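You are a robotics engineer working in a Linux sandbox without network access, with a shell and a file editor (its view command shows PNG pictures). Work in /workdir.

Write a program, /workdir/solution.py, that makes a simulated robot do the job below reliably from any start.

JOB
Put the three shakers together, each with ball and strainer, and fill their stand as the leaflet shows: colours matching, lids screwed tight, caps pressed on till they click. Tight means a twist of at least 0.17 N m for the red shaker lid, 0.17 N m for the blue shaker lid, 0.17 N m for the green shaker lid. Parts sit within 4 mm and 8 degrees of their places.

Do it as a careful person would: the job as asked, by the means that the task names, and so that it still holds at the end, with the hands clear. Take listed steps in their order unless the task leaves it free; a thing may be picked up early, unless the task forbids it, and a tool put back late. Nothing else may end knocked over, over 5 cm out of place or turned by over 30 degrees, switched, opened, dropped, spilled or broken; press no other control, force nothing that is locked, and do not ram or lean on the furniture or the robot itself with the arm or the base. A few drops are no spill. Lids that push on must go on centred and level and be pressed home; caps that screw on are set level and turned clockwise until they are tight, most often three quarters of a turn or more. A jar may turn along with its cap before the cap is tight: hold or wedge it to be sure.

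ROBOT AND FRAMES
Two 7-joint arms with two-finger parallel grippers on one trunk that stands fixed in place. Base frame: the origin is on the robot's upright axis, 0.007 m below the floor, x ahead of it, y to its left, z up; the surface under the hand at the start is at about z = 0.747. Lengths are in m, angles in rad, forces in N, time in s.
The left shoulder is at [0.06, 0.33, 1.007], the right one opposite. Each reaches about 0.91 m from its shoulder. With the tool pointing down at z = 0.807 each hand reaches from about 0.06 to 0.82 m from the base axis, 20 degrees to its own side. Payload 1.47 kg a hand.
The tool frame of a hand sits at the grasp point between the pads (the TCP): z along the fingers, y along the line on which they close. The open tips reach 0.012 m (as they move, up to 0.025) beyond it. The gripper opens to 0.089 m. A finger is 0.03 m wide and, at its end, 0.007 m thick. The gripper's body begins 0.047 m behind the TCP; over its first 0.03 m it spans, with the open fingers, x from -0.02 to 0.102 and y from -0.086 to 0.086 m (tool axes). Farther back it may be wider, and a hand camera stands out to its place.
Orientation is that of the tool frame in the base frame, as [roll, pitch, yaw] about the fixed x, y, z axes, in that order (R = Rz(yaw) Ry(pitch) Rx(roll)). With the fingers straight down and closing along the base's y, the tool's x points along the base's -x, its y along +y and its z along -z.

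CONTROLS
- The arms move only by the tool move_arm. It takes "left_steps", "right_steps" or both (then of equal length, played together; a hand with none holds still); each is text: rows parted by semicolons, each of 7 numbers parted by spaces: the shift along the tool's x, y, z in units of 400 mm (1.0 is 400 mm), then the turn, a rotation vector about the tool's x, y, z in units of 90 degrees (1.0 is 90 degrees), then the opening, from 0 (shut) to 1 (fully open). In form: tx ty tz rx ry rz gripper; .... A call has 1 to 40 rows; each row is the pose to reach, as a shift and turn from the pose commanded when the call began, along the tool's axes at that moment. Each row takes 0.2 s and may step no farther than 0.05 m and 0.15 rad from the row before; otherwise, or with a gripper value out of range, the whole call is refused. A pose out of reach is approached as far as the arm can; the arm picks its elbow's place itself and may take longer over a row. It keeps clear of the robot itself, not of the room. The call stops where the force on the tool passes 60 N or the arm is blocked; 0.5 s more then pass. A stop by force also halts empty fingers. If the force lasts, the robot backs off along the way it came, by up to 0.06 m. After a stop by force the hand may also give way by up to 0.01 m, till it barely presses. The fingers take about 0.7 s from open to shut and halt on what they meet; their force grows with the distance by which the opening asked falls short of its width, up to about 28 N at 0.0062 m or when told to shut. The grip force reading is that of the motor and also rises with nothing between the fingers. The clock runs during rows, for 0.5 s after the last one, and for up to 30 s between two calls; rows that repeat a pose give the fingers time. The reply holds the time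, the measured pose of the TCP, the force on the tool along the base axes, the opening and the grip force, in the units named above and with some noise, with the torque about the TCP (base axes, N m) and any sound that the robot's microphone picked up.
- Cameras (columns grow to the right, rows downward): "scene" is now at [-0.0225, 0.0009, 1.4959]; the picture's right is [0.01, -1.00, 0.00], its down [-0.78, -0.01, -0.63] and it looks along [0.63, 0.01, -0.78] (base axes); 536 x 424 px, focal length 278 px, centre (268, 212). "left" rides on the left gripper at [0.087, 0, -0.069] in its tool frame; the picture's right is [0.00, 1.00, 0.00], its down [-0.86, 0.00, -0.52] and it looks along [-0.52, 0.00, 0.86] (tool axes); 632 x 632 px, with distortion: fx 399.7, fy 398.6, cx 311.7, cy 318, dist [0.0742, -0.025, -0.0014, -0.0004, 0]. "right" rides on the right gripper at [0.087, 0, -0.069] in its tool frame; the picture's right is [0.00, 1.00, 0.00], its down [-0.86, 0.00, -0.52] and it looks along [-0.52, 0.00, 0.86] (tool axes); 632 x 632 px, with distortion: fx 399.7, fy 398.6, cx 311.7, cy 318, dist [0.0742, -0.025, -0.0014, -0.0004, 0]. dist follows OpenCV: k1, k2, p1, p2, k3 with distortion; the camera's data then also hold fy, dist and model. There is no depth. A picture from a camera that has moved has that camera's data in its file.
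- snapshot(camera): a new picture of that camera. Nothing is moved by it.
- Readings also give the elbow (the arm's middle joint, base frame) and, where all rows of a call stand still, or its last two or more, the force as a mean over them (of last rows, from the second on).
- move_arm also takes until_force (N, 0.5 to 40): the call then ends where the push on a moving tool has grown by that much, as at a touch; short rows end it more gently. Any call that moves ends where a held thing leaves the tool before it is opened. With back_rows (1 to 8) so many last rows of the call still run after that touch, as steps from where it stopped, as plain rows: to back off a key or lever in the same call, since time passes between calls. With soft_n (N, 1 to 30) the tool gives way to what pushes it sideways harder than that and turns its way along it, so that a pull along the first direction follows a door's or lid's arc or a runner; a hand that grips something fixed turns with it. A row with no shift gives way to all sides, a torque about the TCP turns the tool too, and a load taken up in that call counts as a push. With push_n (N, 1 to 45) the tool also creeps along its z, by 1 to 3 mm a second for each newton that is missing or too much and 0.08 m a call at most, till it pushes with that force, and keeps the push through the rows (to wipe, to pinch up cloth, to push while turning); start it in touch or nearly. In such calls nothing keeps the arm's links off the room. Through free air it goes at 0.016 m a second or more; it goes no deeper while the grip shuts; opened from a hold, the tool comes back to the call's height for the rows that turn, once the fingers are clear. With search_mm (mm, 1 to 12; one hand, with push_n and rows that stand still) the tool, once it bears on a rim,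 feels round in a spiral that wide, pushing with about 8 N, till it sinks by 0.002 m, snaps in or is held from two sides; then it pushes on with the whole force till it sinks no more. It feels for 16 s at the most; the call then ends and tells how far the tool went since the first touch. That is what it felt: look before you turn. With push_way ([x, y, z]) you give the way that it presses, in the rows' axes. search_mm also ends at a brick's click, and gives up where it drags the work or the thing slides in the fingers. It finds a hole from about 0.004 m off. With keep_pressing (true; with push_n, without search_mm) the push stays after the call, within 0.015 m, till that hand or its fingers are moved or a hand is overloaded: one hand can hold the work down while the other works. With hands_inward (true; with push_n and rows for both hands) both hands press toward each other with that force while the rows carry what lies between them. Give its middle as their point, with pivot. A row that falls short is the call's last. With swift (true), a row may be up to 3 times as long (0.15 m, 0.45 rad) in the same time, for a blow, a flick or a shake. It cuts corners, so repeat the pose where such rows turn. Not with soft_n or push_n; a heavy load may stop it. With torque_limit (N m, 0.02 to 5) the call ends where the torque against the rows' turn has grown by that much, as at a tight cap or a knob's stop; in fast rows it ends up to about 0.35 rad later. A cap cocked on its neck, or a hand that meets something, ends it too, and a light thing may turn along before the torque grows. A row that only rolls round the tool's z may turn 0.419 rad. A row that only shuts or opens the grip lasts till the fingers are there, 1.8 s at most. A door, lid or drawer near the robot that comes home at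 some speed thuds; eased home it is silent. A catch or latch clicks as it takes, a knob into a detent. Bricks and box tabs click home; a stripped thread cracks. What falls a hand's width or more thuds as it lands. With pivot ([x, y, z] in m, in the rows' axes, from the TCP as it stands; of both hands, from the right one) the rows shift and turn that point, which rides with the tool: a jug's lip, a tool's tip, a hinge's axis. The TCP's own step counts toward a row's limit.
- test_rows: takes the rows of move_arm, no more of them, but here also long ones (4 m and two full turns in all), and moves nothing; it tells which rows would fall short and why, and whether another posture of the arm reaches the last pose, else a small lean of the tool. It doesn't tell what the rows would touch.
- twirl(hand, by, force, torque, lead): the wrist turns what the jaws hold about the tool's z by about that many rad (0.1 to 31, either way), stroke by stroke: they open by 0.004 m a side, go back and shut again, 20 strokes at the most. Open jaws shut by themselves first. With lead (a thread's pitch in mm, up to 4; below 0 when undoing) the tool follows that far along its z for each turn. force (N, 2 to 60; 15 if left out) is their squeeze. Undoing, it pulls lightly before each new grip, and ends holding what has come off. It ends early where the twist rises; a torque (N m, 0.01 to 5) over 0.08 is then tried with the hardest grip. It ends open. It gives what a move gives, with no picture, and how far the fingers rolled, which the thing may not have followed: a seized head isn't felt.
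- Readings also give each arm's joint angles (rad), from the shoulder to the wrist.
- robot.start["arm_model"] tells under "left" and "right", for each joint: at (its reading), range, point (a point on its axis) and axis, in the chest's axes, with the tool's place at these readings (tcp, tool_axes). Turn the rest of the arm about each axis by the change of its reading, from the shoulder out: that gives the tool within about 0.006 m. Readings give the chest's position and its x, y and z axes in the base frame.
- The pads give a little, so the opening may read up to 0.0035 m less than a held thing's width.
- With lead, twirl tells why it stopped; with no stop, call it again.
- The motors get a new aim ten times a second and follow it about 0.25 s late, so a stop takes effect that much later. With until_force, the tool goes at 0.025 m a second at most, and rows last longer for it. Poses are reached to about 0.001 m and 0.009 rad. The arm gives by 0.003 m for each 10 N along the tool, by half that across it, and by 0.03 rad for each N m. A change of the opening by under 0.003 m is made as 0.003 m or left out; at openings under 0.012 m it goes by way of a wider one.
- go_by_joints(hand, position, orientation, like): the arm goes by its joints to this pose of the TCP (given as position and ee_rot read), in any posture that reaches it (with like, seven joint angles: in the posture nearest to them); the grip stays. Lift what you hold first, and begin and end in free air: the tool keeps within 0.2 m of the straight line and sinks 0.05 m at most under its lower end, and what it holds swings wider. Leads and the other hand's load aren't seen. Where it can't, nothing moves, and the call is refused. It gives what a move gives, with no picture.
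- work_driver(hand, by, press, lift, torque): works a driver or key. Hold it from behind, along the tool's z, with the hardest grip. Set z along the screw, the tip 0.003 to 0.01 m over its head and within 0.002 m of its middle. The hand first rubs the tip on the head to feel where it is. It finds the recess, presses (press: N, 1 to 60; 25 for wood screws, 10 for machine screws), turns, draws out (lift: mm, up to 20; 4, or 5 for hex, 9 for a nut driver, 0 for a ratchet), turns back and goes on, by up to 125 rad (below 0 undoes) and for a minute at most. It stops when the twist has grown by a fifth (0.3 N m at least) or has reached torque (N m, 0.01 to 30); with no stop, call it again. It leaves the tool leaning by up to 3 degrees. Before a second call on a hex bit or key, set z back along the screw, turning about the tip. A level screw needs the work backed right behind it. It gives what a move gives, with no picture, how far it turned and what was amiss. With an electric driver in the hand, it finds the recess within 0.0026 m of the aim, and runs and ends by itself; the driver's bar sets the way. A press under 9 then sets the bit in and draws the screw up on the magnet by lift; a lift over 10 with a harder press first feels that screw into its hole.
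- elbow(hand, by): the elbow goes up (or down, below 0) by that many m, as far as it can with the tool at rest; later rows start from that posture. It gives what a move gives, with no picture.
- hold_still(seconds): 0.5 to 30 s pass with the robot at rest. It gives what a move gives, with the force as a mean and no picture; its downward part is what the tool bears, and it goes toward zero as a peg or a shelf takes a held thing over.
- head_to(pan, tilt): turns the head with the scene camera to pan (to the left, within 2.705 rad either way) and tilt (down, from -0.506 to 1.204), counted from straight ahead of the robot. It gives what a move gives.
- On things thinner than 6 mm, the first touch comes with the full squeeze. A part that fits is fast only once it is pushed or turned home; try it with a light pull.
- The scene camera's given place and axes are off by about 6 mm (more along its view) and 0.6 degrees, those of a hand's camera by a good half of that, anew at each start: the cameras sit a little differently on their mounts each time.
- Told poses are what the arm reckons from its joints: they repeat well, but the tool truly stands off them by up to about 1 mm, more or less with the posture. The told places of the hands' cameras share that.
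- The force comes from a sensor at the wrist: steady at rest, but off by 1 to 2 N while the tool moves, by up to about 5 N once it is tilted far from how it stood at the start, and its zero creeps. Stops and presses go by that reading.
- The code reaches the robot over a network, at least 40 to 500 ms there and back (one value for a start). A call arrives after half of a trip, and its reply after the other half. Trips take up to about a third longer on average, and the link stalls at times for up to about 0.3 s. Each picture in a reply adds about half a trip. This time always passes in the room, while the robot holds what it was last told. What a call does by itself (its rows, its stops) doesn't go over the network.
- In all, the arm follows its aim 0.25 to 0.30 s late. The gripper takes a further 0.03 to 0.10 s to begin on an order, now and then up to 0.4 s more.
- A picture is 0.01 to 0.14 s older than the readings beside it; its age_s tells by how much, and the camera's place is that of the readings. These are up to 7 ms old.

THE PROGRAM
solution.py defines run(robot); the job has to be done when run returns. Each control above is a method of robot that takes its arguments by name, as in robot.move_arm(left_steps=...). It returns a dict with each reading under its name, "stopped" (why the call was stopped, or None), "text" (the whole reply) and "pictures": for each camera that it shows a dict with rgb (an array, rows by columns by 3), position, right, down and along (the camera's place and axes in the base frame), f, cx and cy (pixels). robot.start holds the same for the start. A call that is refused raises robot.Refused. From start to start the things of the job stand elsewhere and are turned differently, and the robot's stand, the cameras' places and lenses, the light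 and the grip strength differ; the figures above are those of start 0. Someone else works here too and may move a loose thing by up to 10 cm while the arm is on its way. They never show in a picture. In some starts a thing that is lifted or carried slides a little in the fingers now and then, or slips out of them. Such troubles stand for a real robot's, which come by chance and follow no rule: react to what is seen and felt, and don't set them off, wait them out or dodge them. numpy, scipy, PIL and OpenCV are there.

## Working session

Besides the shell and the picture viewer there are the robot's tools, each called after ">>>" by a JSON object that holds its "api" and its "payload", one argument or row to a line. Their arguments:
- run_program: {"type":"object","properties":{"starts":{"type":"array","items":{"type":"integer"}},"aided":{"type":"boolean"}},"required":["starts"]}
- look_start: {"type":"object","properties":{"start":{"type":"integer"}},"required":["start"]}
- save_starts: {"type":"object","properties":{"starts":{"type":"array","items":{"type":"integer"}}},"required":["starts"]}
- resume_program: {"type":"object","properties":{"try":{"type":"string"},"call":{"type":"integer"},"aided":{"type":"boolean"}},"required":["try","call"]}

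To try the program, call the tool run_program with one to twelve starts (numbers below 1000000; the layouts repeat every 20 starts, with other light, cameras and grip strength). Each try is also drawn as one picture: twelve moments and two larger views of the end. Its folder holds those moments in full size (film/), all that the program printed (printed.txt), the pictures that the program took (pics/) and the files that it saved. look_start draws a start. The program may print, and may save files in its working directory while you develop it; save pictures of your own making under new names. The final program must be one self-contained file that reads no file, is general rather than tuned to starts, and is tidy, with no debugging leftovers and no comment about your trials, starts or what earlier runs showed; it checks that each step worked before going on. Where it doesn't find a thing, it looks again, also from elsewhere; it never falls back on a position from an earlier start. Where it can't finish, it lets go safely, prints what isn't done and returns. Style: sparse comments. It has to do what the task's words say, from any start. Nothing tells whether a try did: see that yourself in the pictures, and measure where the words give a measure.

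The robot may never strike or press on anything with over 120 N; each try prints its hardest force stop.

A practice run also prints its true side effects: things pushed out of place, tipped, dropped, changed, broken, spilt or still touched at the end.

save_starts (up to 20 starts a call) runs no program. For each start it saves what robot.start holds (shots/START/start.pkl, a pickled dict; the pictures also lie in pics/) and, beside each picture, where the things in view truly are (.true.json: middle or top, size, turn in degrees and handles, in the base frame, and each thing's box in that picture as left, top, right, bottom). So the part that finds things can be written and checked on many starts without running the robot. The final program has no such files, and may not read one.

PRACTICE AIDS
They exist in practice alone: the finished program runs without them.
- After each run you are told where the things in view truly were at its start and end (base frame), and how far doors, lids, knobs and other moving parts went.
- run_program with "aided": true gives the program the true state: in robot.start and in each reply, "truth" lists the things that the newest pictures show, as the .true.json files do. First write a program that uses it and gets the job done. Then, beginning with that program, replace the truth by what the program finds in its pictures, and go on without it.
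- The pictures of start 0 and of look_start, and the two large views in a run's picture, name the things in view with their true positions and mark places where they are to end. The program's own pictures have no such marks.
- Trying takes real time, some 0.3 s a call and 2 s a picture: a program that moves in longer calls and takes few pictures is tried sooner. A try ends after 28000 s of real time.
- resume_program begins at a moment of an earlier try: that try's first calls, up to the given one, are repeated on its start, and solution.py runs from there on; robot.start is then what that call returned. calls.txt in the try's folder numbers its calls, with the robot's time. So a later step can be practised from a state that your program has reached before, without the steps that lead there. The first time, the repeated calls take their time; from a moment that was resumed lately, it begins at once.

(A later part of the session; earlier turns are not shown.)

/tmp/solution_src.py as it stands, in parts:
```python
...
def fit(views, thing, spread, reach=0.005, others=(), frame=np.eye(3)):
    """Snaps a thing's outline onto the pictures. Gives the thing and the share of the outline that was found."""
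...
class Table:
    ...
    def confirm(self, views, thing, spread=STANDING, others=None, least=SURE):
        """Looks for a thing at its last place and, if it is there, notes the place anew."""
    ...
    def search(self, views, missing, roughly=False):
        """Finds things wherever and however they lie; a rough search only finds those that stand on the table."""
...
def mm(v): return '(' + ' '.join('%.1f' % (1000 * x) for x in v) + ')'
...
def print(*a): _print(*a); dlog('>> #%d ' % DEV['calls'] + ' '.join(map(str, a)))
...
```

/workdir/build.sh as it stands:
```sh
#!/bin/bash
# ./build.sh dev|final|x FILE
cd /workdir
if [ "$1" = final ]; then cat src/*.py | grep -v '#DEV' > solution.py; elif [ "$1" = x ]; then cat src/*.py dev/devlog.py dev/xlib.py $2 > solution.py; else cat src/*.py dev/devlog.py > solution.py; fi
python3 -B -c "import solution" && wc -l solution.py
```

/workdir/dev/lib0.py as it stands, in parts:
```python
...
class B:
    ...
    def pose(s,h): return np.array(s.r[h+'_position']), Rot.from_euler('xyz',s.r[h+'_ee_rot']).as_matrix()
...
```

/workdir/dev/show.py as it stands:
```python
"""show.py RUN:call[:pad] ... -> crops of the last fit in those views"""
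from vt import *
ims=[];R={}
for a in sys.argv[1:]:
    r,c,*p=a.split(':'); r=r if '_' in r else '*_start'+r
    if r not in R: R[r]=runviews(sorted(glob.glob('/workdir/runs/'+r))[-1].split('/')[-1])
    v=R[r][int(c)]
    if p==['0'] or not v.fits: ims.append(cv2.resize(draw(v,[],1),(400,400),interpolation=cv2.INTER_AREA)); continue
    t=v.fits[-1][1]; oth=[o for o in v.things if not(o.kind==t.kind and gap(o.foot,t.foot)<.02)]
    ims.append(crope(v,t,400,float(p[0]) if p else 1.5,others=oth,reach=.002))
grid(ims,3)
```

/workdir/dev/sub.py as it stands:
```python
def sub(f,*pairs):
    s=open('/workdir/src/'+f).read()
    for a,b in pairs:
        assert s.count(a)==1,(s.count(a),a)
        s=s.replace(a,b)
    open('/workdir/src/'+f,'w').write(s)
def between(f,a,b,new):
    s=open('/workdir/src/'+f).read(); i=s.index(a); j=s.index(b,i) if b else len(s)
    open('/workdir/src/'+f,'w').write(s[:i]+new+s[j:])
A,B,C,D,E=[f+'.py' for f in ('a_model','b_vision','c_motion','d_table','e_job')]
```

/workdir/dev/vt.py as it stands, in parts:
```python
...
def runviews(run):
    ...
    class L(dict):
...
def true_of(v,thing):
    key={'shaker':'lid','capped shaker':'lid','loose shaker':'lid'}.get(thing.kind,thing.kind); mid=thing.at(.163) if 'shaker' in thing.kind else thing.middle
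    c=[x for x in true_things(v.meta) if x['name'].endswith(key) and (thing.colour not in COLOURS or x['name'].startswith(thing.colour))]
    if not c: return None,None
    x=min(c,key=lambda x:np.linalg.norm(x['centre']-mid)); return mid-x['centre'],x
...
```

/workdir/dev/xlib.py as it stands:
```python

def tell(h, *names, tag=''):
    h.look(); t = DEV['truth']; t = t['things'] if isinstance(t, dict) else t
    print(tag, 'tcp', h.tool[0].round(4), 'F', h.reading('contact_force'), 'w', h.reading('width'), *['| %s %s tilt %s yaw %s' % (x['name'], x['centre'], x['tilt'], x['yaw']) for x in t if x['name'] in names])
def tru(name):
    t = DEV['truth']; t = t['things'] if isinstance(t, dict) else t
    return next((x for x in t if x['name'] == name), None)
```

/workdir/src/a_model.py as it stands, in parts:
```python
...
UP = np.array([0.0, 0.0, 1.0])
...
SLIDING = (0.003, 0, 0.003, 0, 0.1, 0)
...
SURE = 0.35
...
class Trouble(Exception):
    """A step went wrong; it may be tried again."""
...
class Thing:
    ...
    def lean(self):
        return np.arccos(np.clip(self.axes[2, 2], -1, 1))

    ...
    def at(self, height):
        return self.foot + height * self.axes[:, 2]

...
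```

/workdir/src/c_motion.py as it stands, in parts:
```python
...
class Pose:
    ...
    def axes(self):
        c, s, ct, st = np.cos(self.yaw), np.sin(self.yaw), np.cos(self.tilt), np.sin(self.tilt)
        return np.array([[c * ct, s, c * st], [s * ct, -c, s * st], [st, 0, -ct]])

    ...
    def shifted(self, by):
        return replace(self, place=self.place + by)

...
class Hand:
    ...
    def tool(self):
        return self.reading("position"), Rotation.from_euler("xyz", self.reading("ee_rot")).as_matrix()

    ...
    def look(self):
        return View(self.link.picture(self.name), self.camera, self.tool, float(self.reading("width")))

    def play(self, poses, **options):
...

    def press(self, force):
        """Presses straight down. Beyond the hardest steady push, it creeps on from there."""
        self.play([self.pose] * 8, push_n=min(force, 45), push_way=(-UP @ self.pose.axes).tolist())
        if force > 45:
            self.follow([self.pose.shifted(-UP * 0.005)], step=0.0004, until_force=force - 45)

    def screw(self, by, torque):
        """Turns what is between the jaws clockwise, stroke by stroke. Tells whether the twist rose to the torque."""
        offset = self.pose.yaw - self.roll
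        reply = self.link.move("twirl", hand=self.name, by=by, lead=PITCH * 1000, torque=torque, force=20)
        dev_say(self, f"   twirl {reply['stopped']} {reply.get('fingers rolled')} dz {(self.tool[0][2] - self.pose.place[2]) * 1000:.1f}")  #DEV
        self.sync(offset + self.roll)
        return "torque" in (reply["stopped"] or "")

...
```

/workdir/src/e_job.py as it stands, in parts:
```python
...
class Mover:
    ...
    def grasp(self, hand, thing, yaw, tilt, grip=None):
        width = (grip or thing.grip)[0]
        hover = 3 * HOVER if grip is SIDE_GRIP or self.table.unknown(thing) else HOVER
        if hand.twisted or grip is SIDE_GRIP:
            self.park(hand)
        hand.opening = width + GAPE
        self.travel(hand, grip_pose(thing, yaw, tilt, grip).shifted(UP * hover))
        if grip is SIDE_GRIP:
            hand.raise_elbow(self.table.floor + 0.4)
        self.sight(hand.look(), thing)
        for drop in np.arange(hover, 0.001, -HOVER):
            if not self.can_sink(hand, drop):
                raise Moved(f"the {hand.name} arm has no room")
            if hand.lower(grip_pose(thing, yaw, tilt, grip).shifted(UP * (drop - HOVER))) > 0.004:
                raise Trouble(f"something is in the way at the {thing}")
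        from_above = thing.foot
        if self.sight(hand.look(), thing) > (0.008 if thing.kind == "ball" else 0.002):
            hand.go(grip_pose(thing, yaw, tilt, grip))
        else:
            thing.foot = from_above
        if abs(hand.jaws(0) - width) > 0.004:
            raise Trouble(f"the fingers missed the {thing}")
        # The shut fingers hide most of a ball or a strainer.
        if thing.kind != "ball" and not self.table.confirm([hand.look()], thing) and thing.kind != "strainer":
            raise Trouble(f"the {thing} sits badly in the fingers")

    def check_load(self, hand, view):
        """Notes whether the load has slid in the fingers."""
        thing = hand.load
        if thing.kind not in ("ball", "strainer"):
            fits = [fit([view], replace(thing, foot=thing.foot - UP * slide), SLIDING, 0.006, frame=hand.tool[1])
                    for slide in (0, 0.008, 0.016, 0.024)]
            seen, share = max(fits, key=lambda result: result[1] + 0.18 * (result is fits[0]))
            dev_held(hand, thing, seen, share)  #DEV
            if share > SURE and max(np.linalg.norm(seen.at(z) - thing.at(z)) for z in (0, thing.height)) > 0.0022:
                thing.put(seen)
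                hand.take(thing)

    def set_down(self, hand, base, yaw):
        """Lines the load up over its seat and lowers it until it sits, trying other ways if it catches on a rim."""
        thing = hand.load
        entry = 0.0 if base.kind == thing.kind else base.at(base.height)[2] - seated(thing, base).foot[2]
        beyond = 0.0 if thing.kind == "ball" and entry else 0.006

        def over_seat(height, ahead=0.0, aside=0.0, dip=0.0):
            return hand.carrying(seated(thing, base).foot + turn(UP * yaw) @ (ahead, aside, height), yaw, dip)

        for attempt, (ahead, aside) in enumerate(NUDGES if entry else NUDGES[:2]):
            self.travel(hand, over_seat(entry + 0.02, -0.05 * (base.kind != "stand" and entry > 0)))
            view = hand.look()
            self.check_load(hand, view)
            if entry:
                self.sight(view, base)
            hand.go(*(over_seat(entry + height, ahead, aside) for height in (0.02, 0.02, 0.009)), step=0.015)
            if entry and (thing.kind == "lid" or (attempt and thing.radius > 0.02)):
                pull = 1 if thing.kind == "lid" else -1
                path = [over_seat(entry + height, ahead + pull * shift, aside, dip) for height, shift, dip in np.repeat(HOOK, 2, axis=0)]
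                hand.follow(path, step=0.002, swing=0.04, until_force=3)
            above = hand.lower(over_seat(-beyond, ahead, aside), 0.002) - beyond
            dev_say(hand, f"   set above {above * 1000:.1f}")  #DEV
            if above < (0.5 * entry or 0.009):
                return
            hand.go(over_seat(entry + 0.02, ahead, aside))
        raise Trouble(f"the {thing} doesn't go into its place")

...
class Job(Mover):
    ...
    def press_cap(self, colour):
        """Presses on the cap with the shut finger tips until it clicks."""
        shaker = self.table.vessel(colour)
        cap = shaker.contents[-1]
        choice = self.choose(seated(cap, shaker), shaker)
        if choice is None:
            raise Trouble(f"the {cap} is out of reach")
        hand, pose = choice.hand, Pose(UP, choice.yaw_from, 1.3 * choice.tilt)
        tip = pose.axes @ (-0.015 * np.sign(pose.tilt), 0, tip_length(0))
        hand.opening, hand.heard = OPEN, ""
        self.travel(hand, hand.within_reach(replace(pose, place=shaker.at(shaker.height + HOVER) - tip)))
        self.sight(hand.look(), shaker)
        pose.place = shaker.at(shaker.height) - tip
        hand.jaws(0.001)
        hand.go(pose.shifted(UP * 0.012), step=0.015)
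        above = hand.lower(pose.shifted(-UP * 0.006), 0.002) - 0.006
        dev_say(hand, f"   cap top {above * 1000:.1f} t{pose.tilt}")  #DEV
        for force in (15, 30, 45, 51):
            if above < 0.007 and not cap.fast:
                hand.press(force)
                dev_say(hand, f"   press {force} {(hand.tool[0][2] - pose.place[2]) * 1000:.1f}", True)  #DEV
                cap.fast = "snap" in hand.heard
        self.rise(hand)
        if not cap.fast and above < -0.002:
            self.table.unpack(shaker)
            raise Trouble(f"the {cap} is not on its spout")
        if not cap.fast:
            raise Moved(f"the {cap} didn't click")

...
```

>>> {"api": "resume_program", "payload": {
  "try": "034_start107",
  "call": 575
}}

```text
start 107: the program ran to its end; ended at 1302 s after 42 calls; force stops 0; side effects: none; picture: runs/041_start107/film.png
truly, at the start (base frame, m): shaker stand middle [0.734, 0.118, 0.758], turned -87.0 degrees; red shaker cup middle [0.637, 0.041, 0.82], turned -172.0 degrees; whisk ball middle [0.571, 0.362, 0.759], turned 85.0 degrees; strainer middle [0.628, 0.149, 0.753], turned 110.0 degrees; blue shaker cup middle [0.655, 0.349, 0.82], turned -176.0 degrees; whisk ball middle [0.5, 0.242, 0.759], turned 100.0 degrees; strainer middle [0.529, 0.108, 0.753], turned -7.0 degrees; green shaker cup middle [0.647, 0.46, 0.82], turned 152.0 degrees; whisk ball middle [0.495, 0.346, 0.759], turned 90.0 degrees; strainer middle [0.484, -0.026, 0.753], turned -73.0 degrees; whey tub middle [0.616, -0.038, 0.784], turned 15.0 degrees; red shaker lid middle [0.645, -0.252, 0.763], turned -153.0 degrees; red spout cap middle [0.477, 0.043, 0.751], turned -80.0 degrees; blue shaker lid middle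 [0.588, -0.131, 0.763], turned 15.0 degrees; blue spout cap middle [0.444, -0.208, 0.751], turned 94.0 degrees; green shaker lid middle [0.73, -0.138, 0.763], turned -109.0 degrees
truly, at the end (base frame, m): shaker stand middle [0.735, 0.118, 0.758], turned -87.0 degrees; red shaker cup middle [0.729, 0.253, 0.828], turned 162.0 degrees; blue shaker cup middle [0.733, 0.163, 0.828], turned 163.0 degrees; green shaker cup middle [0.737, 0.073, 0.828], turned 69.0 degrees; whey tub middle [0.741, -0.017, 0.792], turned 23.0 degrees; red shaker lid middle [0.729, 0.253, 0.913], turned 29.0 degrees; red spout cap middle [0.729, 0.253, 0.929], turned -52.0 degrees; blue shaker lid middle [0.733, 0.163, 0.913], turned -61.0 degrees; blue spout cap middle [0.733, 0.163, 0.929], turned 146.0 degrees; green shaker lid middle [0.737, 0.073, 0.913], turned 58.0 degrees; green spout cap middle [0.737, 0.073, 0.929], turned -114.0 degrees; leaflet middle [0.919, -0.089, 0.875], turned -85.0 degrees
push 30 [-2.5  0.4 29.3] 4.5 
push 34 [-2.6  0.1 33.9] 4.3 
push 38 [-2.9 -0.2 38. ] 4.2 
push 41 [-2.3  0.  41.1] 4.1 
push 43 [-2.2  0.3 43.4] 4.0 
push 45 [-1.1 -0.1  4.2] 5.2 pped in row 8 (left hand): the arm was blocke
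row 0 [0.1 0.3 2.7] 5.2 
row 1 [-0.3  0.2  4.8] 5.0 
row 2 [-0.5  0.3  7.1] 4.8 
row 3 [-0.5  0.2  9. ] 4.7 
row 4 [-0.6  0.2 10.1] 4.7 
row 5 [-0.8  0.3 12.1] 4.6 
row 6 [-1.6  0.3 14.5] 4.7 
row 7 [-1.3  0.3 16.4] 4.7 
row 8 [-1.7  0.3 18.5] 4.6 
until 30 [-2.1  0.6 20.1] 5.8 
until 10 [-1.   0.1  3.4] 6.6  as was asked; the commanded pose now lies on
until 5 [-0.7  0.1  1.8] 6.7  as was asked; the commanded pose now lies on
until 5 [-0.6  0.   1.4] 6.8  as was asked; the commanded pose now lies on
```

```bash
cd /workdir/dev && cat > e44.py <<'E'
from sub import *
sub(E,('''        for force in (15, 30, 45, 51):
            if above < 0.007 and not cap.fast:
                hand.press(force)
''','''        for force, deeper in ((15, 0), (30, 0), (45, 0), (40, 0.012)):
            if above < 0.007 and not cap.fast:
                hand.play([hand.pose] * 8, push_n=force, push_way=(-UP @ pose.axes).tolist())
                if deeper:
                    hand.play([hand.pose.shifted(-UP * deeper)] * 4)
'''))
between(C,'    def press(self, force):','    def screw(self','')
E
python3 e44.py; cd ..; ./build.sh dev
```

```text
1718 solution.py
```

>>> {"api": "run_program", "payload": {
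  "starts": [111,112,113,114,115,118]
}}

```text
start 111: the program ran to its end; ended at 1503 s after 665 calls; force stops 0; side effects: none; picture: runs/042_start111/film.png
truly, at the start (base frame, m): shaker stand middle [0.683, 0.132, 0.749], turned -82.0 degrees; red shaker cup middle [0.646, 0.412, 0.81], turned -174.0 degrees; whisk ball middle [0.505, 0.501, 0.75], turned 44.0 degrees; strainer middle [0.417, 0.207, 0.743], turned -50.0 degrees; blue shaker cup middle [0.438, 0.335, 0.81], turned 96.0 degrees; whisk ball middle [0.407, 0.413, 0.75], turned 128.0 degrees; strainer middle [0.51, -0.007, 0.743], turned -30.0 degrees; green shaker cup middle [0.59, 0.488, 0.81], turned 138.0 degrees; whisk ball middle [0.518, 0.16, 0.75], turned 56.0 degrees; strainer middle [0.49, 0.256, 0.743], turned 107.0 degrees; whey tub middle [0.512, 0.072, 0.775], turned 17.0 degrees; red shaker lid middle [0.73, -0.243, 0.754], turned -112.0 degrees; red spout cap middle [0.58, 0.154, 0.742], turned -44.0 degrees; blue shaker lid middle [0.515, -0.206, 0.754], turned 49.0 degrees; blue spout cap middle [0.569, -0.095, 0.742], turned -74.0 degrees; green shaker lid middle [0.66, -0.136, 0.754], turned 169.0 degrees
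truly, at the end (base frame, m): shaker stand middle [0.683, 0.132, 0.749], turned -82.0 degrees; red shaker cup middle [0.665, 0.265, 0.818], turned -169.0 degrees; blue shaker cup middle [0.678, 0.176, 0.818], turned 46.0 degrees; green shaker cup middle [0.69, 0.088, 0.818], turned 98.0 degrees; whey tub middle [0.703, -0.002, 0.783], turned 13.0 degrees; red shaker lid middle [0.665, 0.265, 0.904], turned 149.0 degrees; red spout cap middle [0.665, 0.265, 0.92], turned -68.0 degrees; blue shaker lid middle [0.678, 0.176, 0.904], turned -139.0 degrees; blue spout cap middle [0.678, 0.176, 0.92], turned -48.0 degrees; green shaker lid middle [0.69, 0.088, 0.904], turned -11.0 degrees; green spout cap middle [0.69, 0.088, 0.92], turned -31.0 degrees; address label middle [0.47, 0.729, 0.808], turned -84.0 degrees; label feeder middle [0.495, 0.732, 0.77], turned -84.0 degrees
blue shaker's strainer: the strainer slipped out of the fingers
red shaker's cap: the red cap is not where it was
All three shakers and the tub are in the stand.

start 112: the program ran to its end; ended at 1404 s after 583 calls; force stops 0; side effects: none; picture: runs/042_start112/film.png
truly, at the start (base frame, m): shaker stand middle [0.782, 0.051, 0.759], turned -97.0 degrees; red shaker cup middle [0.925, 0.301, 0.82], turned 7.0 degrees; strainer middle [0.634, 0.216, 0.753], turned -78.0 degrees; blue shaker cup middle [0.557, 0.25, 0.82], turned 105.0 degrees; whisk ball middle [0.587, 0.421, 0.76], turned 8.0 degrees; strainer middle [0.616, 0.07, 0.753], turned -100.0 degrees; green shaker cup middle [0.725, 0.322, 0.82], turned -29.0 degrees; whisk ball middle [0.523, 0.076, 0.76], turned 52.0 degrees; strainer middle [0.535, -0.172, 0.753], turned 46.0 degrees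; whey tub middle [0.621, -0.369, 0.785], turned -6.0 degrees; red shaker lid middle [0.701, -0.281, 0.764], turned -77.0 degrees; red spout cap middle [0.526, -0.027, 0.752], turned -5.0 degrees; blue shaker lid middle [0.624, -0.154, 0.764], turned 67.0 degrees; blue spout cap middle [0.6, -0.251, 0.752], turned 84.0 degrees; green shaker lid middle [0.72, -0.184, 0.764], turned 53.0 degrees; green spout cap middle [0.588, -0.025, 0.752], turned -144.0 degrees
truly, at the end (base frame, m): shaker stand middle [0.782, 0.051, 0.759], turned -97.0 degrees; red shaker cup middle [0.798, 0.186, 0.828], turned 15.0 degrees; blue shaker cup middle [0.788, 0.096, 0.828], turned 134.0 degrees; green shaker cup middle [0.778, 0.007, 0.828], turned -68.0 degrees; whey tub middle [0.767, -0.082, 0.793], turned 28.0 degrees; red shaker lid middle [0.798, 0.186, 0.914], turned 102.0 degrees; red spout cap middle [0.798, 0.186, 0.93], turned 10.0 degrees; blue shaker lid middle [0.788, 0.096, 0.914], turned -17.0 degrees; blue spout cap middle [0.788, 0.096, 0.93], turned 126.0 degrees; green shaker lid middle [0.778, 0.007, 0.914], turned -139.0 degrees; green spout cap middle [0.778, 0.007, 0.93], turned -134.0 degrees; cable sheave middle [0.531, -0.657, 0.752], turned -94.0 degrees
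All three shakers and the tub are in the stand.

start 113: the program ran to its end; ended at 1395 s after 591 calls; force stops 0; side effects: none; picture: runs/042_start113/film.png
truly, at the start (base frame, m): shaker stand middle [0.684, 0.158, 0.761], turned -89.0 degrees; red shaker cup middle [0.801, 0.467, 0.822], turned 84.0 degrees; whisk ball middle [0.443, 0.193, 0.762], turned -122.0 degrees; strainer middle [0.526, 0.319, 0.755], turned -152.0 degrees; blue shaker cup middle [0.878, 0.29, 0.822], turned 78.0 degrees; whisk ball middle [0.575, 0.236, 0.762], turned -85.0 degrees; strainer middle [0.613, 0.474, 0.755], turned 150.0 degrees; green shaker cup middle [0.444, 0.546, 0.822], turned -112.0 degrees; whisk ball middle [0.524, 0.529, 0.762], turned -132.0 degrees; strainer middle [0.572, -0.069, 0.755], turned -114.0 degrees; whey tub middle [0.492, -0.02, 0.787], turned 9.0 degrees; red shaker lid middle [0.53, -0.191, 0.766], turned 109.0 degrees; red spout cap middle [0.472, 0.11, 0.754], turned -97.0 degrees; blue shaker lid middle [0.564, 0.117, 0.766], turned -115.0 degrees; blue spout cap middle [0.451, -0.167, 0.754], turned -158.0 degrees; green shaker lid middle [0.689, -0.184, 0.766], turned 11.0 degrees
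truly, at the end (base frame, m): shaker stand middle [0.684, 0.158, 0.761], turned -89.0 degrees; red shaker cup middle [0.682, 0.293, 0.83], turned 53.0 degrees; blue shaker cup middle [0.683, 0.202, 0.83], turned 53.0 degrees; green shaker cup middle [0.686, 0.113, 0.83], turned 168.0 degrees; whey tub middle [0.687, 0.023, 0.795], turned -1.0 degrees; red shaker lid middle [0.682, 0.293, 0.916], turned -77.0 degrees; red spout cap middle [0.682, 0.293, 0.932], turned -141.0 degrees; blue shaker lid middle [0.683, 0.202, 0.916], turned 38.0 degrees; blue spout cap middle [0.683, 0.202, 0.932], turned -118.0 degrees; green shaker lid middle [0.686, 0.113, 0.916], turned 171.0 degrees; green spout cap middle [0.686, 0.113, 0.932], turned -77.0 degrees; cable sheave middle [0.502, -0.568, 0.754], turned -89.0 degrees
All three shakers and the tub are in the stand.

start 114: the program ran to its end; ended at 1422 s after 630 calls; force stops 0; side effects: none; picture: runs/042_start114/film.png
truly, at the start (base frame, m): shaker stand middle [0.69, 0.036, 0.75], turned -85.0 degrees; red shaker cup middle [0.441, 0.4, 0.812], turned -63.0 degrees; whisk ball middle [0.679, 0.266, 0.751], turned -72.0 degrees; strainer middle [0.583, 0.07, 0.745], turned -166.0 degrees; blue shaker cup middle [0.74, 0.379, 0.812], turned 161.0 degrees; whisk ball middle [0.426, 0.225, 0.751], turned 151.0 degrees; strainer middle [0.49, 0.049, 0.745], turned 123.0 degrees; green shaker cup middle [0.543, 0.35, 0.812], turned -128.0 degrees; whisk ball middle [0.478, 0.151, 0.751], turned -104.0 degrees; strainer middle [0.57, -0.162, 0.745], turned 58.0 degrees; whey tub middle [0.569, -0.023, 0.776], turned 5.0 degrees; red shaker lid middle [0.525, -0.259, 0.755], turned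 -4.0 degrees; red spout cap middle [0.452, -0.1, 0.743], turned 44.0 degrees; blue shaker lid middle [0.673, -0.35, 0.755], turned 8.0 degrees; blue spout cap middle [0.607, -0.3, 0.743], turned 92.0 degrees; green shaker lid middle [0.663, -0.212, 0.755], turned 116.0 degrees
truly, at the end (base frame, m): shaker stand middle [0.69, 0.036, 0.75], turned -85.0 degrees; red shaker cup middle [0.679, 0.17, 0.82], turned -104.0 degrees; blue shaker cup middle [0.687, 0.08, 0.82], turned 124.0 degrees; green shaker cup middle [0.694, -0.008, 0.82], turned 167.0 degrees; whey tub middle [0.703, -0.099, 0.784], turned 5.0 degrees; red shaker lid middle [0.679, 0.17, 0.905], turned -154.0 degrees; red spout cap middle [0.679, 0.17, 0.921], turned 88.0 degrees; blue shaker lid middle [0.687, 0.08, 0.905], turned -155.0 degrees; blue spout cap middle [0.687, 0.08, 0.921], turned 122.0 degrees; green shaker lid middle [0.694, -0.008, 0.905], turned -62.0 degrees; green spout cap middle [0.694, -0.008, 0.921], turned 119.0 degrees; address label middle [0.52, 0.645, 0.809], turned -87.0 degrees; label feeder middle [0.546, 0.646, 0.772], turned -87.0 degrees
red shaker's ball: the ball is not where it was
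All three shakers and the tub are in the stand.

start 115: the program ran to its end; ended at 1513 s after 627 calls; force stops 0; side effects: none; picture: runs/042_start115/film.png
truly, at the start (base frame, m): shaker stand middle [0.742, 0.277, 0.765], turned 6.0 degrees; red shaker cup middle [0.412, 0.405, 0.826], turned -78.0 degrees; whisk ball middle [0.678, 0.479, 0.766], turned 97.0 degrees; strainer middle [0.473, -0.135, 0.759], turned 99.0 degrees; blue shaker cup middle [0.54, 0.435, 0.826], turned 27.0 degrees; whisk ball middle [0.699, 0.182, 0.766], turned -135.0 degrees; strainer middle [0.458, -0.031, 0.759], turned -12.0 degrees; green shaker cup middle [0.487, 0.311, 0.826], turned 84.0 degrees; whisk ball middle [0.439, 0.046, 0.766], turned 158.0 degrees; strainer middle [0.528, -0.244, 0.759], turned 175.0 degrees; whey tub middle [0.621, 0.144, 0.791], turned 158.0 degrees; red shaker lid middle [0.576, -0.1, 0.77], turned -74.0 degrees; red spout cap middle [0.473, 0.209, 0.758], turned -41.0 degrees; blue shaker lid middle [0.691, 0.028, 0.77], turned -69.0 degrees; blue spout cap middle [0.517, 0.063, 0.758], turned 26.0 degrees; green shaker lid middle [0.683, -0.131, 0.77], turned 119.0 degrees
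truly, at the end (base frame, m): shaker stand middle [0.587, 0.241, 0.765], turned 6.0 degrees; red shaker cup middle [0.454, 0.227, 0.834], turned -125.0 degrees; blue shaker cup middle [0.543, 0.236, 0.834], turned -12.0 degrees; green shaker cup middle [0.633, 0.246, 0.834], turned 63.0 degrees; whey tub middle [0.722, 0.256, 0.799], turned -110.0 degrees; red shaker lid middle [0.454, 0.227, 0.92], turned 127.0 degrees; red spout cap middle [0.454, 0.227, 0.936], turned -28.0 degrees; blue shaker lid middle [0.543, 0.236, 0.92], turned 110.0 degrees; blue spout cap middle [0.543, 0.236, 0.936], turned 92.0 degrees; green shaker lid middle [0.633, 0.246, 0.92], turned -21.0 degrees; green spout cap middle [0.633, 0.246, 0.936], turned 31.0 degrees; address label middle [0.45, 0.707, 0.824], turned -83.0 degrees; label feeder middle [0.476, 0.71, 0.786], turned -83.0 degrees; cable sheave middle [0.555, -0.635, 0.758], turned -83.0 degrees
All three shakers and the tub are in the stand.

start 118: the program ran to its end; ended at 1764 s after 701 calls; force stops 0; side effects: none; picture: runs/042_start118/film.png
truly, at the start (base frame, m): shaker stand middle [0.803, 0.063, 0.755], turned 171.0 degrees; red shaker cup middle [0.734, 0.193, 0.817], turned 10.0 degrees; whisk ball middle [0.495, 0.094, 0.756], turned 99.0 degrees; strainer middle [0.536, 0.193, 0.75], turned -57.0 degrees; blue shaker cup middle [0.888, 0.183, 0.817], turned -163.0 degrees; whisk ball middle [0.561, 0.016, 0.756], turned 168.0 degrees; strainer middle [0.701, -0.038, 0.75], turned 103.0 degrees; green shaker cup middle [0.749, 0.313, 0.817], turned 91.0 degrees; whisk ball middle [0.53, 0.326, 0.756], turned 86.0 degrees; strainer middle [0.457, -0.091, 0.75],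 turned 68.0 degrees; whey tub middle [0.504, -0.366, 0.781], turned 175.0 degrees; red shaker lid middle [0.605, -0.36, 0.76], turned -68.0 degrees; red spout cap middle [0.578, -0.27, 0.748], turned 41.0 degrees; blue shaker lid middle [0.598, -0.176, 0.76], turned 2.0 degrees; blue spout cap middle [0.556, -0.435, 0.748], turned 29.0 degrees; green shaker lid middle [0.477, -0.448, 0.76], turned -154.0 degrees
truly, at the end (base frame, m): shaker stand middle [0.664, 0.069, 0.755], turned 171.0 degrees; red shaker cup middle [0.798, 0.048, 0.825], turned -12.0 degrees; blue shaker cup middle [0.709, 0.062, 0.825], turned 169.0 degrees; green shaker cup middle [0.62, 0.075, 0.825], turned 85.0 degrees; whey tub middle [0.531, 0.09, 0.789], turned -127.0 degrees; red shaker lid middle [0.798, 0.048, 0.91], turned 171.0 degrees; red spout cap middle [0.798, 0.048, 0.926], turned 66.0 degrees; blue shaker lid middle [0.709, 0.062, 0.91], turned -131.0 degrees; blue spout cap middle [0.709, 0.062, 0.926], turned -7.0 degrees; green shaker lid middle [0.62, 0.076, 0.91], turned -174.0 degrees; green spout cap middle [0.62, 0.076, 0.926], turned 157.0 degrees; address label middle [0.637, 0.582, 0.814], turned -95.0 degrees
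red shaker's lid: the red lid is not where it was
All three shakers and the tub are in the stand.
```

```bash
cd /workdir; cat > dev/an.py <<'E'
import sys,glob,re
for f in sorted(glob.glob(f'/workdir/runs/{sys.argv[1]}_*/log.txt')):
    out=[];last='';prev=''
    for l in open(f):
        l=l.rstrip(); s=l.strip()
        if '->' in l or l.startswith('stand up'): last=re.sub(r' +',' ',l.split('|')[0]); prev=''; continue
        bad=False
        if s.startswith('>>') and 'All three' not in s: bad=True
        if s.startswith('!') and not re.search(r"torque asked|\['heard: snap'|blocked",s) and not(last.startswith('ball') and s.endswith("['heard: thud']")): bad=True
        if m:=re.match(r'set above (\S+)',s):
            v=float(m[1]); bad=abs(v)>3 and not last.startswith('ball') or v>3
        if m:=re.search(r'seen (.*) d\((\S+) (\S+) (\S+)\) lean(\S+) q(\S+)',s):
            bad=(float(m[6])<.45 and not ('strainer' in m[1] and float(m[6])<.45 and prev.count('seen')==2)) or (max(abs(float(m[2])),abs(float(m[3])))>7) or float(m[5])>4
        if 'stock' in s and float(s.split('q')[-1])<.42: bad=True
        if s.startswith('cpu'): out.append(s)
        prev+=s
        if bad:
            if last and (not out or last not in out): out.append(last)
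            out.append('    '+s[:150])
    print('==',f.split('/')[-2]); print('\n'.join(out))
E
echo 'python3 /workdir/dev/an.py $1' > dev/an.sh; chmod +x dev/an.sh; dev/an.sh 042
```

```text
== 042_start111
strainer [0.417 0.207] -> blue cup [0.678 0.176] left t0.0 y-0.3 -0.2 
    ! #161 ['heard: thud', 'stopped in row 12 (left hand): the held thing left the tool; the commanded pose is now the measured one']
    >> #161 blue shaker's strainer: the strainer slipped out of the fingers
red cap [0.579 0.154] -> red shaker [0.665 0.265] left t0.2 y1.1 -0.1 
    #498 seen red cap d(0.0 0.0 0.0) lean0.0 q0.00
    >> #498 red shaker's cap: the red cap is not where it was
    #547 stock red cap d(0.3 0.1 0.0) q0.00
cpu 59
== 042_start112
blue lid [ 0.623 -0.154] -> blue cup [ 0.56 -0.08] right t0.0 y-0.9 0.5 
    #319 seen blue loose shaker d(-0.6 1.0 0.1) lean0.0 q0.43
green lid [ 0.719 -0.184] -> green cup [ 0.637 -0.078] right t0.0 y0.8 0.4 
    #395 seen green loose shaker d(0.1 2.2 -0.2) lean0.0 q0.44
cpu 37
== 042_start113
blue lid [0.564 0.116] -> blue cup [ 0.561 -0.001] left t0.0 y-0.8 -0.6 
    #338 seen blue loose shaker d(-0.1 -1.1 0.9) lean0.0 q0.41
blue shaker [ 0.559 -0.003] -> stand [0.684 0.202] left t0.0 y-0.6 -1.0 
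    set above 24.6 |#367 875s
green lid [ 0.689 -0.185] -> green cup [ 0.561 -0. ] right t0.0 y0.4 0.6 
    #423 seen green loose shaker d(-0.3 -1.0 0.0) lean0.0 q0.40
cpu 33
== 042_start114
ball [0.677 0.267] -> red cup [0.68 0.171] left t0.0 y1.5 -0.3 
    #102 seen ball d(0.0 0.0 0.0) lean0.0 q0.00
    >> #102 red shaker's ball: the ball is not where it was
    #151 stock ball d(0.0 0.0 0.0) q0.00
blue shaker [0.44 0.063] -> stand [0.687 0.081] left t0.2 y-0.6 -1.0 
    set above 24.3 |#401 910s
cpu 42
== 042_start115
green shaker [ 0.48 -0.041] -> stand [0.633 0.246] left t0.0 y-0.7 -0.1 
    set above 23.0 |#486 1203s
cpu 34
== 042_start118
red lid [ 0.604 -0.361] -> red cup [ 0.481 -0.041] right t0.0 y-0.1 0.6 
    #251 seen red lid d(0.0 0.0 0.0) lean0.0 q0.00
    >> #251 red shaker's lid: the red lid is not where it was
    #299 stock red lid d(0.1 -6.2 0.1) q0.01
red shaker [ 0.481 -0.044] -> stand [0.797 0.048] left t0.6 y-0.7 -0.4 
    #351 seen red shaker d(-0.7 0.8 -0.4) lean0.0 q0.43
green lid [ 0.476 -0.449] -> green cup [ 0.481 -0.04 ] right t0.0 y-2.1 0.6 
    set above 8.3 |#472 1186s
    set above 7.0 |#478 1199s
green shaker [ 0.483 -0.042] -> stand [0.62 0.076] left t0.0 y-0.7 -0.4 
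    set above 23.0 |#526 1353s
cpu 54
```

```bash
cd /workdir/dev && grep -B2 -A1 "#338 seen\|#423 seen" ../runs/042_start113/log.txt | cut -c1-120; grep -B8 -A8 "#478 " ../runs/042_start118/log.txt | cut -c1-120; grep -B6 -A4 "above 2[34]" ../runs/042_start11[345]/log.txt | cut -c28-140; python3 show.py 042_start113:338:1.1 042_start112:319:1.1 042_start118:351:1.3
```

```text
   #332 seen blue loose shaker d(-1.0 -0.8 -2.5) lean0.0 q0.95
   #336 seen blue loose shaker d(0.1 -1.2 1.6) lean0.0 q0.51
   #338 seen blue loose shaker d(-0.1 -1.1 0.9) lean0.0 q0.41
holding right yaw 1.57 q [ 2.44  -1.299 -2.086  1.901  0.927  0.723 -2.52 ] elbow [ 0.3099 -0.4819  1.0609] |#338 764s
--
   #417 seen green loose shaker d(0.5 -0.7 -2.0) lean0.0 q0.90
   #421 seen green loose shaker d(0.1 -1.3 2.4) lean0.0 q0.70
   #423 seen green loose shaker d(-0.3 -1.0 0.0) lean0.0 q0.40
holding right yaw 1.57 q [ 2.445 -1.302 -2.08   1.895  0.92   0.716 -2.51 ] elbow [ 0.3111 -0.4799  1.06  ] |#423 993s
   #461 seen green lid d(0.3 0.8 -0.4) lean0.0 q0.98
   #463 seen green lid d(0.0 -0.1 0.3) lean0.0 q0.64
   #465 seen green lid d(0.8 0.3 -0.4) lean0.0 q0.45
   held #469 green lid d(0.3 -0.0 1.2) lean0.4 q0.89
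   #469 seen green cup d(0.1 -0.5 0.7) lean0.0 q0.94
   set above 8.3 |#472 1186s
   held #475 green lid d(0.5 0.0 1.2) lean0.4 q0.88
   #475 seen green cup d(0.3 0.1 0.0) lean0.0 q0.94
   set above 7.0 |#478 1199s
   held #481 green lid d(0.4 -0.0 1.2) lean0.5 q0.84
   #481 seen green cup d(-0.0 0.2 0.2) lean0.0 q0.97
   set above -1.5 |#484 1213s
   #487 seen green lid d(3.6 1.8 -1.3) lean0.7 q0.93
   #492 seen green loose shaker d(3.2 1.4 -2.1) lean0.0 q0.93
   #496 seen green loose shaker d(-0.4 -0.9 -0.1) lean0.0 q0.91
   #498 seen green loose shaker d(-0.9 -0.5 0.2) lean0.0 q0.91
holding right yaw 1.35 q [ 2.414 -0.932 -2.279  2.292  1.6    0.911 -3.054] elbow [ 0.277 -0.47   1.154] |#498 1244s
t-blue shaker [ 0.559 -0.003] -> stand [0.684 0.202] left t0.0 y-0.6 -1.0 |#351 837s
t-   #356 seen blue shaker d(1.1 -1.2 -0.1) lean0.0 q0.90
t-   #358 seen blue shaker d(-0.2 -0.2 0.1) lean0.0 q0.81
t-   #360 seen blue shaker d(0.8 -0.2 0.5) lean0.0 q1.00
t-   held #364 blue shaker d(-3.5 0.0 0.8) lean2.2 q0.62
t-   #364 seen stand d(-0.1 -0.2 0.0) lean0.0 q0.97
t:   set above 24.6 |#367 875s
t-   held #370 blue shaker d(-0.4 -0.0 -0.3) lean0.3 q0.64
t-   #370 seen stand d(-0.0 -0.1 -0.0) lean0.0 q0.89
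t-   set above 1.7 |#374 894s
t-   #377 seen blue shaker d(-0.7 2.1 -1.0) lean0.5 q0.95

t-blue shaker [0.44  0.063] -> stand [0.687 0.081] left t0.2 y-0.6 -1.0 |#386 881s
t-   #391 seen blue shaker d(0.7 -0.3 -0.7) lean0.0 q0.92
t-   #393 seen blue shaker d(0.1 -0.1 0.4) lean0.0 q0.73
t-   #395 seen blue shaker d(0.0 0.3 0.7) lean0.0 q0.82
t-   held #398 blue shaker d(-2.5 -0.0 0.8) lean1.1 q0.68
t-   #398 seen stand d(-0.3 0.2 -0.0) lean0.0 q1.00
t:   set above 24.3 |#401 910s
t-   held #404 blue shaker d(0.5 0.0 0.3) lean0.3 q0.72
t-   #404 seen stand d(-0.0 -0.0 -0.0) lean0.0 q1.00
t-   set above 1.2 |#408 928s
t-   #411 seen blue shaker d(-1.0 1.4 -1.7) lean0.6 q0.93

t-green shaker [ 0.48  -0.041] -> stand [0.633 0.246] left t0.0 y-0.7 -0.1 |#471 1168s
t-   #476 seen green shaker d(0.9 -1.1 -0.3) lean0.0 q0.92
t-   #478 seen green shaker d(0.0 0.2 0.0) lean0.0 q0.83
t-   #480 seen green shaker d(0.9 -0.0 0.6) lean0.0 q0.89
t-   held #483 green shaker d(-4.2 0.0 0.9) lean2.4 q0.62
t-   #483 seen stand d(-0.3 0.1 -0.0) lean0.0 q0.96
t:   set above 23.0 |#486 1203s
t-   held #489 green shaker d(-0.9 -0.0 -0.3) lean0.3 q0.64
t-   #489 seen stand d(-0.2 0.1 -0.0) lean0.0 q0.90
t-   set above 1.8 |#493 1222s
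t-   #496 seen green shaker d(-0.9 0.2 -1.5) lean0.3 q1.00
```

View /workdir/dev/m.png

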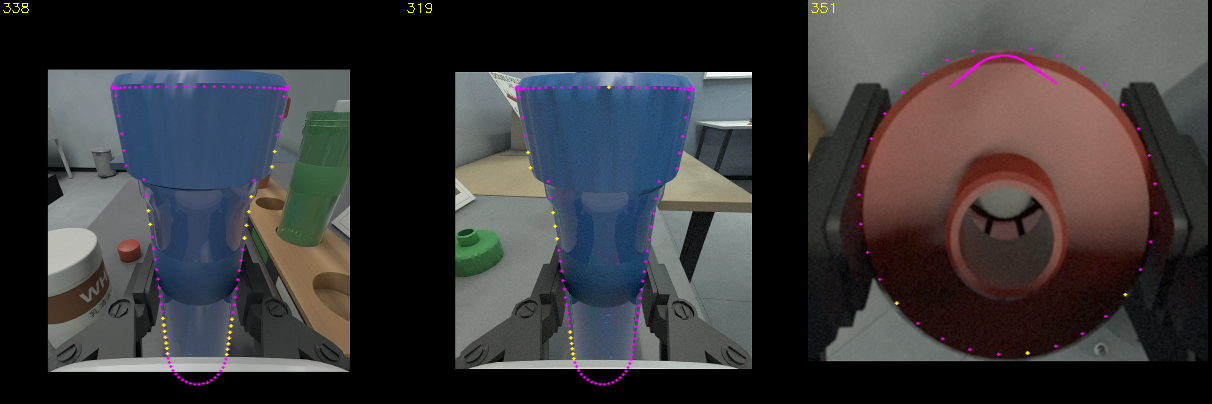

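```bash
cd /workdir/dev && cat > t35.py <<'E'
from vt import *
import re
for d in sorted(glob.glob('/workdir/runs/0[234][234]_start*/dev.pkl')):
    r=d.split('/')[-2]
    if r[:3] not in ('024','033','034','042'): continue
    V=runviews(r); L=open(d.replace('dev.pkl','log.txt')).read()
    for k,m in V.meta.items():
        for tag,t in m['fits']:
            if tag!='held': continue
            v=V[k]; t=Thing(**t)
            a,q=fit([v],t,SLIDING,0.006,frame=v.tool[1])
            if q>SURE and max(np.linalg.norm(a.at(z) - t.at(z)) for z in (0, t.height)) > 0.0022:
                q0=fit([v],t,np.zeros(6),0.006)[1]; b,q1=fit([v],t,(.0005,0,.003,0,0,0),0.006,frame=v.tool[1])
                e0,x=true_of(v,t); e1,_=true_of(v,a)
                print(r,k,t,mm((a.foot-t.foot)@v.tool[1]),'l%.1f q %.2f rest %.2f slide %.2f'%(np.degrees(a.lean),q,q0,q1),mm((b.foot-t.foot)@v.tool[1]),*((mm(e0),mm(e1),x['tilt']) if x else ()),re.search(r'set above (\S+)',L[L.index('held #%d '%k):])[1])
            del V[k]
E
OMP_NUM_THREADS=1 python3 t35.py
```

```text
024_start62 384 blue shaker (-2.4 -0.0 -1.4) l1.6 q 0.68 rest 0.55 slide 0.61 (-0.6 -0.0 0.3) (0.2 -0.2 0.4) (1.3 -1.6 1.2) 0 24.6
024_start62 540 green cap (-1.7 -0.0 1.9) l1.3 q 0.97 rest 0.95 slide 0.95 (-0.3 -0.0 0.2) (0.0 -1.0 0.4) (-0.5 -1.3 -2.1) 0 -1.6
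024_start63 485 green shaker (-2.6 -0.0 -0.5) l1.0 q 0.66 rest 0.46 slide 0.57 (-0.6 -0.0 0.4) (0.0 0.7 0.2) (0.5 1.4 0.1) 0 0.8
024_start66 59 green cup (-2.6 -0.0 -0.2) l0.7 q 0.72 rest 0.69 slide 0.68 (-0.3 0.0 0.2) (0.2 0.1 1.0) (-1.0 0.8 0.2) 0 23.8
024_start66 353 blue shaker (-1.7 -0.0 -1.3) l1.4 q 0.65 rest 0.51 slide 0.56 (-0.0 0.0 0.2) (-0.0 0.3 0.2) (1.3 -1.6 1.2) 0 1.9
024_start67 331 blue shaker (-2.6 -0.0 -0.9) l1.2 q 0.65 rest 0.54 slide 0.62 (-0.6 0.0 0.4) (0.1 -0.1 0.2) (0.8 -1.0 0.6) 1 22.9
024_start67 420 green shaker (-2.6 0.0 -0.4) l0.7 q 0.69 rest 0.34 slide 0.59 (-0.8 0.0 -0.1) (0.4 0.6 -0.6) (0.0 1.1 -1.2) 0 -1.4
024_start67 531 tub (1.8 0.0 3.3) l2.3 q 0.76 rest 0.48 slide 0.46 (0.2 -0.0 -0.2) (-1.6 -1.2 -0.2) (-0.5 -0.4 -2.5) 2 23.1
024_start67 537 tub (1.7 0.0 3.8) l2.1 q 0.73 rest 0.48 slide 0.48 (0.1 -0.0 -0.5) (-2.0 -0.9 0.2) (-1.0 -0.1 -2.6) 2 23.4
024_start67 543 tub (3.6 -0.0 1.1) l2.0 q 0.74 rest 0.49 slide 0.49 (0.2 -0.0 -0.3) (-1.4 -0.7 0.0) (0.0 0.4 0.5) 1 0.0
024_start68 404 blue shaker (-3.2 -0.0 -0.1) l1.8 q 0.62 rest 0.42 slide 0.62 (-0.3 -0.0 0.8) (0.8 0.3 1.5) (2.5 2.0 1.4) 0 24.1
024_start68 427 green cup (2.2 0.0 -0.2) l0.4 q 0.54 rest 0.27 slide 0.77 (0.6 0.0 5.5) (0.6 -0.4 7.0) (1.8 0.6 7.2) 0 6.3
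024_start68 487 green shaker (-3.4 0.0 -1.2) l2.3 q 0.67 rest 0.53 slide 0.64 (-0.2 0.0 -0.2) (0.4 0.3 0.9) (2.2 2.4 2.0) 0 1.9
024_start69 467 blue cap (-1.3 -0.0 1.5) l3.9 q 0.91 rest 0.79 slide 0.94 (-0.3 -0.0 -0.1) (0.9 -0.6 2.5) (-0.2 -1.2 0.6) 0 -0.3
024_start69 523 tub (6.0 0.0 0.1) l2.8 q 0.81 rest 0.51 slide 0.57 (0.4 -0.0 -0.1) (-1.4 -2.7 -0.0) (0.7 -0.4 2.4) 2 21.8
024_start69 529 tub (6.0 -0.0 -0.1) l3.4 q 0.84 rest 0.61 slide 0.62 (0.4 -0.0 -0.4) (-2.1 -2.1 -0.5) (-0.1 -0.0 2.1) 3 22.2
024_start69 555 tub (-2.3 0.0 -1.7) l2.0 q 0.73 rest 0.71 slide 0.73 (0.3 0.0 -0.3) (-5.8 -4.4 -2.9) (-6.9 -5.2 -3.0) 14 0.4
024_start69 617 tub (3.6 0.0 2.3) l3.3 q 0.47 rest 0.51 slide 0.55 (-0.3 0.0 0.4) (-0.5 0.4 2.2) (0.9 1.9 2.3) 0 1.1
024_start75 115 green cup (-2.1 -0.0 1.2) l0.3 q 0.75 rest 0.42 slide 0.67 (-0.7 -0.0 0.9) (0.9 -0.9 1.9) (-0.6 -0.6 0.7) 0 -0.6
024_start79 58 blue cup (-2.4 0.0 0.8) l0.4 q 0.86 rest 0.60 slide 0.83 (-1.5 0.0 0.8) (0.8 -0.5 1.7) (-0.6 0.2 0.0) 0 0.2
024_start79 486 green shaker (-2.8 -0.0 -0.4) l1.6 q 0.69 rest 0.61 slide 0.67 (-0.2 0.0 0.3) (-0.0 -0.2 0.7) (2.2 -1.5 1.0) 0 24.3
033_start87 77 green cup (-2.4 -0.0 -0.0) l1.0 q 0.56 rest 0.48 slide 0.53 (-0.2 -0.0 -0.0) (-0.5 -0.2 0.8) (-1.4 1.0 -0.1) 0 22.9
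033_start87 347 blue shaker (-2.1 -0.0 -0.9) l1.2 q 0.69 rest 0.63 slide 0.61 (-0.6 0.0 0.2) (0.8 -0.1 1.0) (1.5 -0.9 1.5) 0 0.5
033_start89 450 green shaker (-2.3 0.0 -0.9) l1.4 q 0.61 rest 0.48 slide 0.58 (-0.7 0.0 0.2) (-0.1 0.8 1.2) (0.2 1.5 1.5) 0 23.0
033_start91 276 red shaker (0.2 -0.0 -1.0) l1.6 q 0.84 rest 0.64 slide 0.75 (0.1 -0.0 0.4) (-1.0 1.1 0.2) (2.1 -1.5 1.1) 1 2.2
033_start91 349 blue shaker (-3.4 0.0 -0.9) l2.6 q 0.63 rest 0.53 slide 0.56 (-0.5 0.0 0.4) (0.1 0.2 1.3) (2.5 -2.6 2.1) 0 24.4
034_start104 76 blue cup (-2.2 -0.0 0.4) l0.2 q 0.75 rest 0.25 slide 0.71 (-1.4 -0.0 0.2) 0.3
034_start105 359 blue shaker (-2.3 0.0 0.6) l0.2 q 0.62 rest 0.47 slide 0.62 (-0.9 0.0 0.6) -1.7
034_start105 450 green shaker (-2.1 0.0 -1.3) l1.0 q 0.62 rest 0.38 slide 0.54 (-0.4 0.0 -0.2) 1.5
034_start105 547 tub (-0.5 -0.0 2.3) l0.7 q 0.65 rest 0.46 slide 0.64 (0.1 -0.0 0.4) -1.6
034_start106 519 blue shaker (-2.4 -0.0 -0.4) l0.7 q 0.68 rest 0.40 slide 0.58 (-0.7 -0.0 0.0) 23.3
034_start106 648 blue cap (-0.9 0.0 2.9) l1.8 q 0.97 rest 0.22 slide 0.97 (0.1 0.0 1.6) -1.7
034_start106 676 green cap (-1.3 0.0 2.0) l1.4 q 0.97 rest 0.56 slide 0.89 (-0.6 0.0 1.6) -2.3
034_start109 406 blue shaker (-1.9 -0.0 -1.5) l1.3 q 0.62 rest 0.52 slide 0.53 (-0.2 -0.0 -0.1) 1.4
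034_start110 334 blue shaker (-2.2 -0.0 -1.2) l1.2 q 0.62 rest 0.54 slide 0.55 (-0.5 -0.0 0.1) 22.2
034_start110 421 green shaker (-2.6 0.0 1.0) l0.2 q 0.72 rest 0.38 slide 0.65 (-1.4 0.0 0.4) -1.7
034_start110 657 tub (1.5 0.0 -2.2) l0.3 q 0.74 rest 0.68 slide 0.74 (0.2 0.0 -0.4) 1.2
042_start111 338 red shaker (-0.5 -0.0 -0.9) l1.0 q 0.87 rest 0.84 slide 0.89 (-0.2 -0.0 -0.2) 1.0
042_start111 411 blue shaker (-1.7 -0.0 -0.5) l1.6 q 0.68 rest 0.56 slide 0.67 (0.1 -0.0 0.4) 1.0
042_start111 489 green shaker (-1.3 -0.0 -1.4) l1.0 q 0.66 rest 0.62 slide 0.67 (-0.4 -0.0 0.0) 1.4
042_start113 364 blue shaker (-3.5 0.0 -0.8) l2.2 q 0.62 rest 0.52 slide 0.53 (-0.5 0.0 0.2) 24.6
042_start114 321 red shaker (0.1 -0.0 -0.6) l0.7 q 0.92 rest 0.86 slide 0.89 (0.2 -0.0 0.1) 1.0
042_start114 398 blue shaker (-2.3 0.0 -1.3) l1.1 q 0.68 rest 0.51 slide 0.60 (-0.5 0.0 0.4) 24.3
042_start115 483 green shaker (-4.2 -0.0 -0.9) l2.4 q 0.62 rest 0.39 slide 0.45 (-0.4 -0.0 0.1) 23.0
042_start118 240 red cup (-2.7 -0.0 -1.5) l1.1 q 0.87 rest 0.69 slide 0.89 (0.2 0.0 0.2) 0.9
042_start118 523 green shaker (-2.4 -0.0 -0.1) l1.2 q 0.62 rest 0.59 slide 0.62 (-0.8 -0.0 0.1) 23.0
042_start118 596 blue cap (-1.5 0.0 2.5) l2.1 q 0.95 rest 0.76 slide 0.97 (-0.1 0.0 0.7) -1.4
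```

```bash
cd /workdir/dev && cat > e45.py <<'E'
from sub import *
sub(E,('''        # The shut fingers hide most of a ball or a strainer.
        if thing.kind != "ball" and not self.table.confirm([hand.look()], thing) and thing.kind != "strainer":
            raise Trouble(f"the {thing} sits badly in the fingers")

    def check_load(self, hand, view):
        """Notes whether the load has slid in the fingers."""
''','''        place, axes = hand.tool
        thing.foot = thing.foot + axes[:, 1] * ((place - thing.middle) @ axes[:, 1])
        if thing.kind != "ball":
            self.table.confirm([hand.look()], thing)

    def check_load(self, hand, view, least):
        """Notes where the load sits now, if it has slid in the fingers by more than the least."""
'''),
('for z in (0, thing.height)) > 0.0022:','for z in (0, thing.height)) > least:'),
('self.check_load(hand, view)','self.check_load(hand, view, 0.0045 if thing.height > 0.1 and not attempt else 0.0022)'))
E
python3 e45.py; grep -h "seen strainer" ../runs/0{24,33}_*/log.txt | grep err | awk '{print $6, $7, $8, $9,$10,$11}' | python3 -c "
import sys,re,numpy as np
R=[]
for l in sys.stdin:
    m=re.search(r'q(\S+) err\((\S+) (\S+) (\S+)\)',l)
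    if m: R.append(list(map(float,m.groups())))
R=np.array(R); print(len(R), (R[:,0]<.35).sum()); print(np.percentile(np.hypot(R[:,1],R[:,2]),[50,90,99]))
"; cd ..; ./build.sh dev
```

```text
190 3
[ 1.1045361   1.99348714 79.08947369]
1719 solution.py
```

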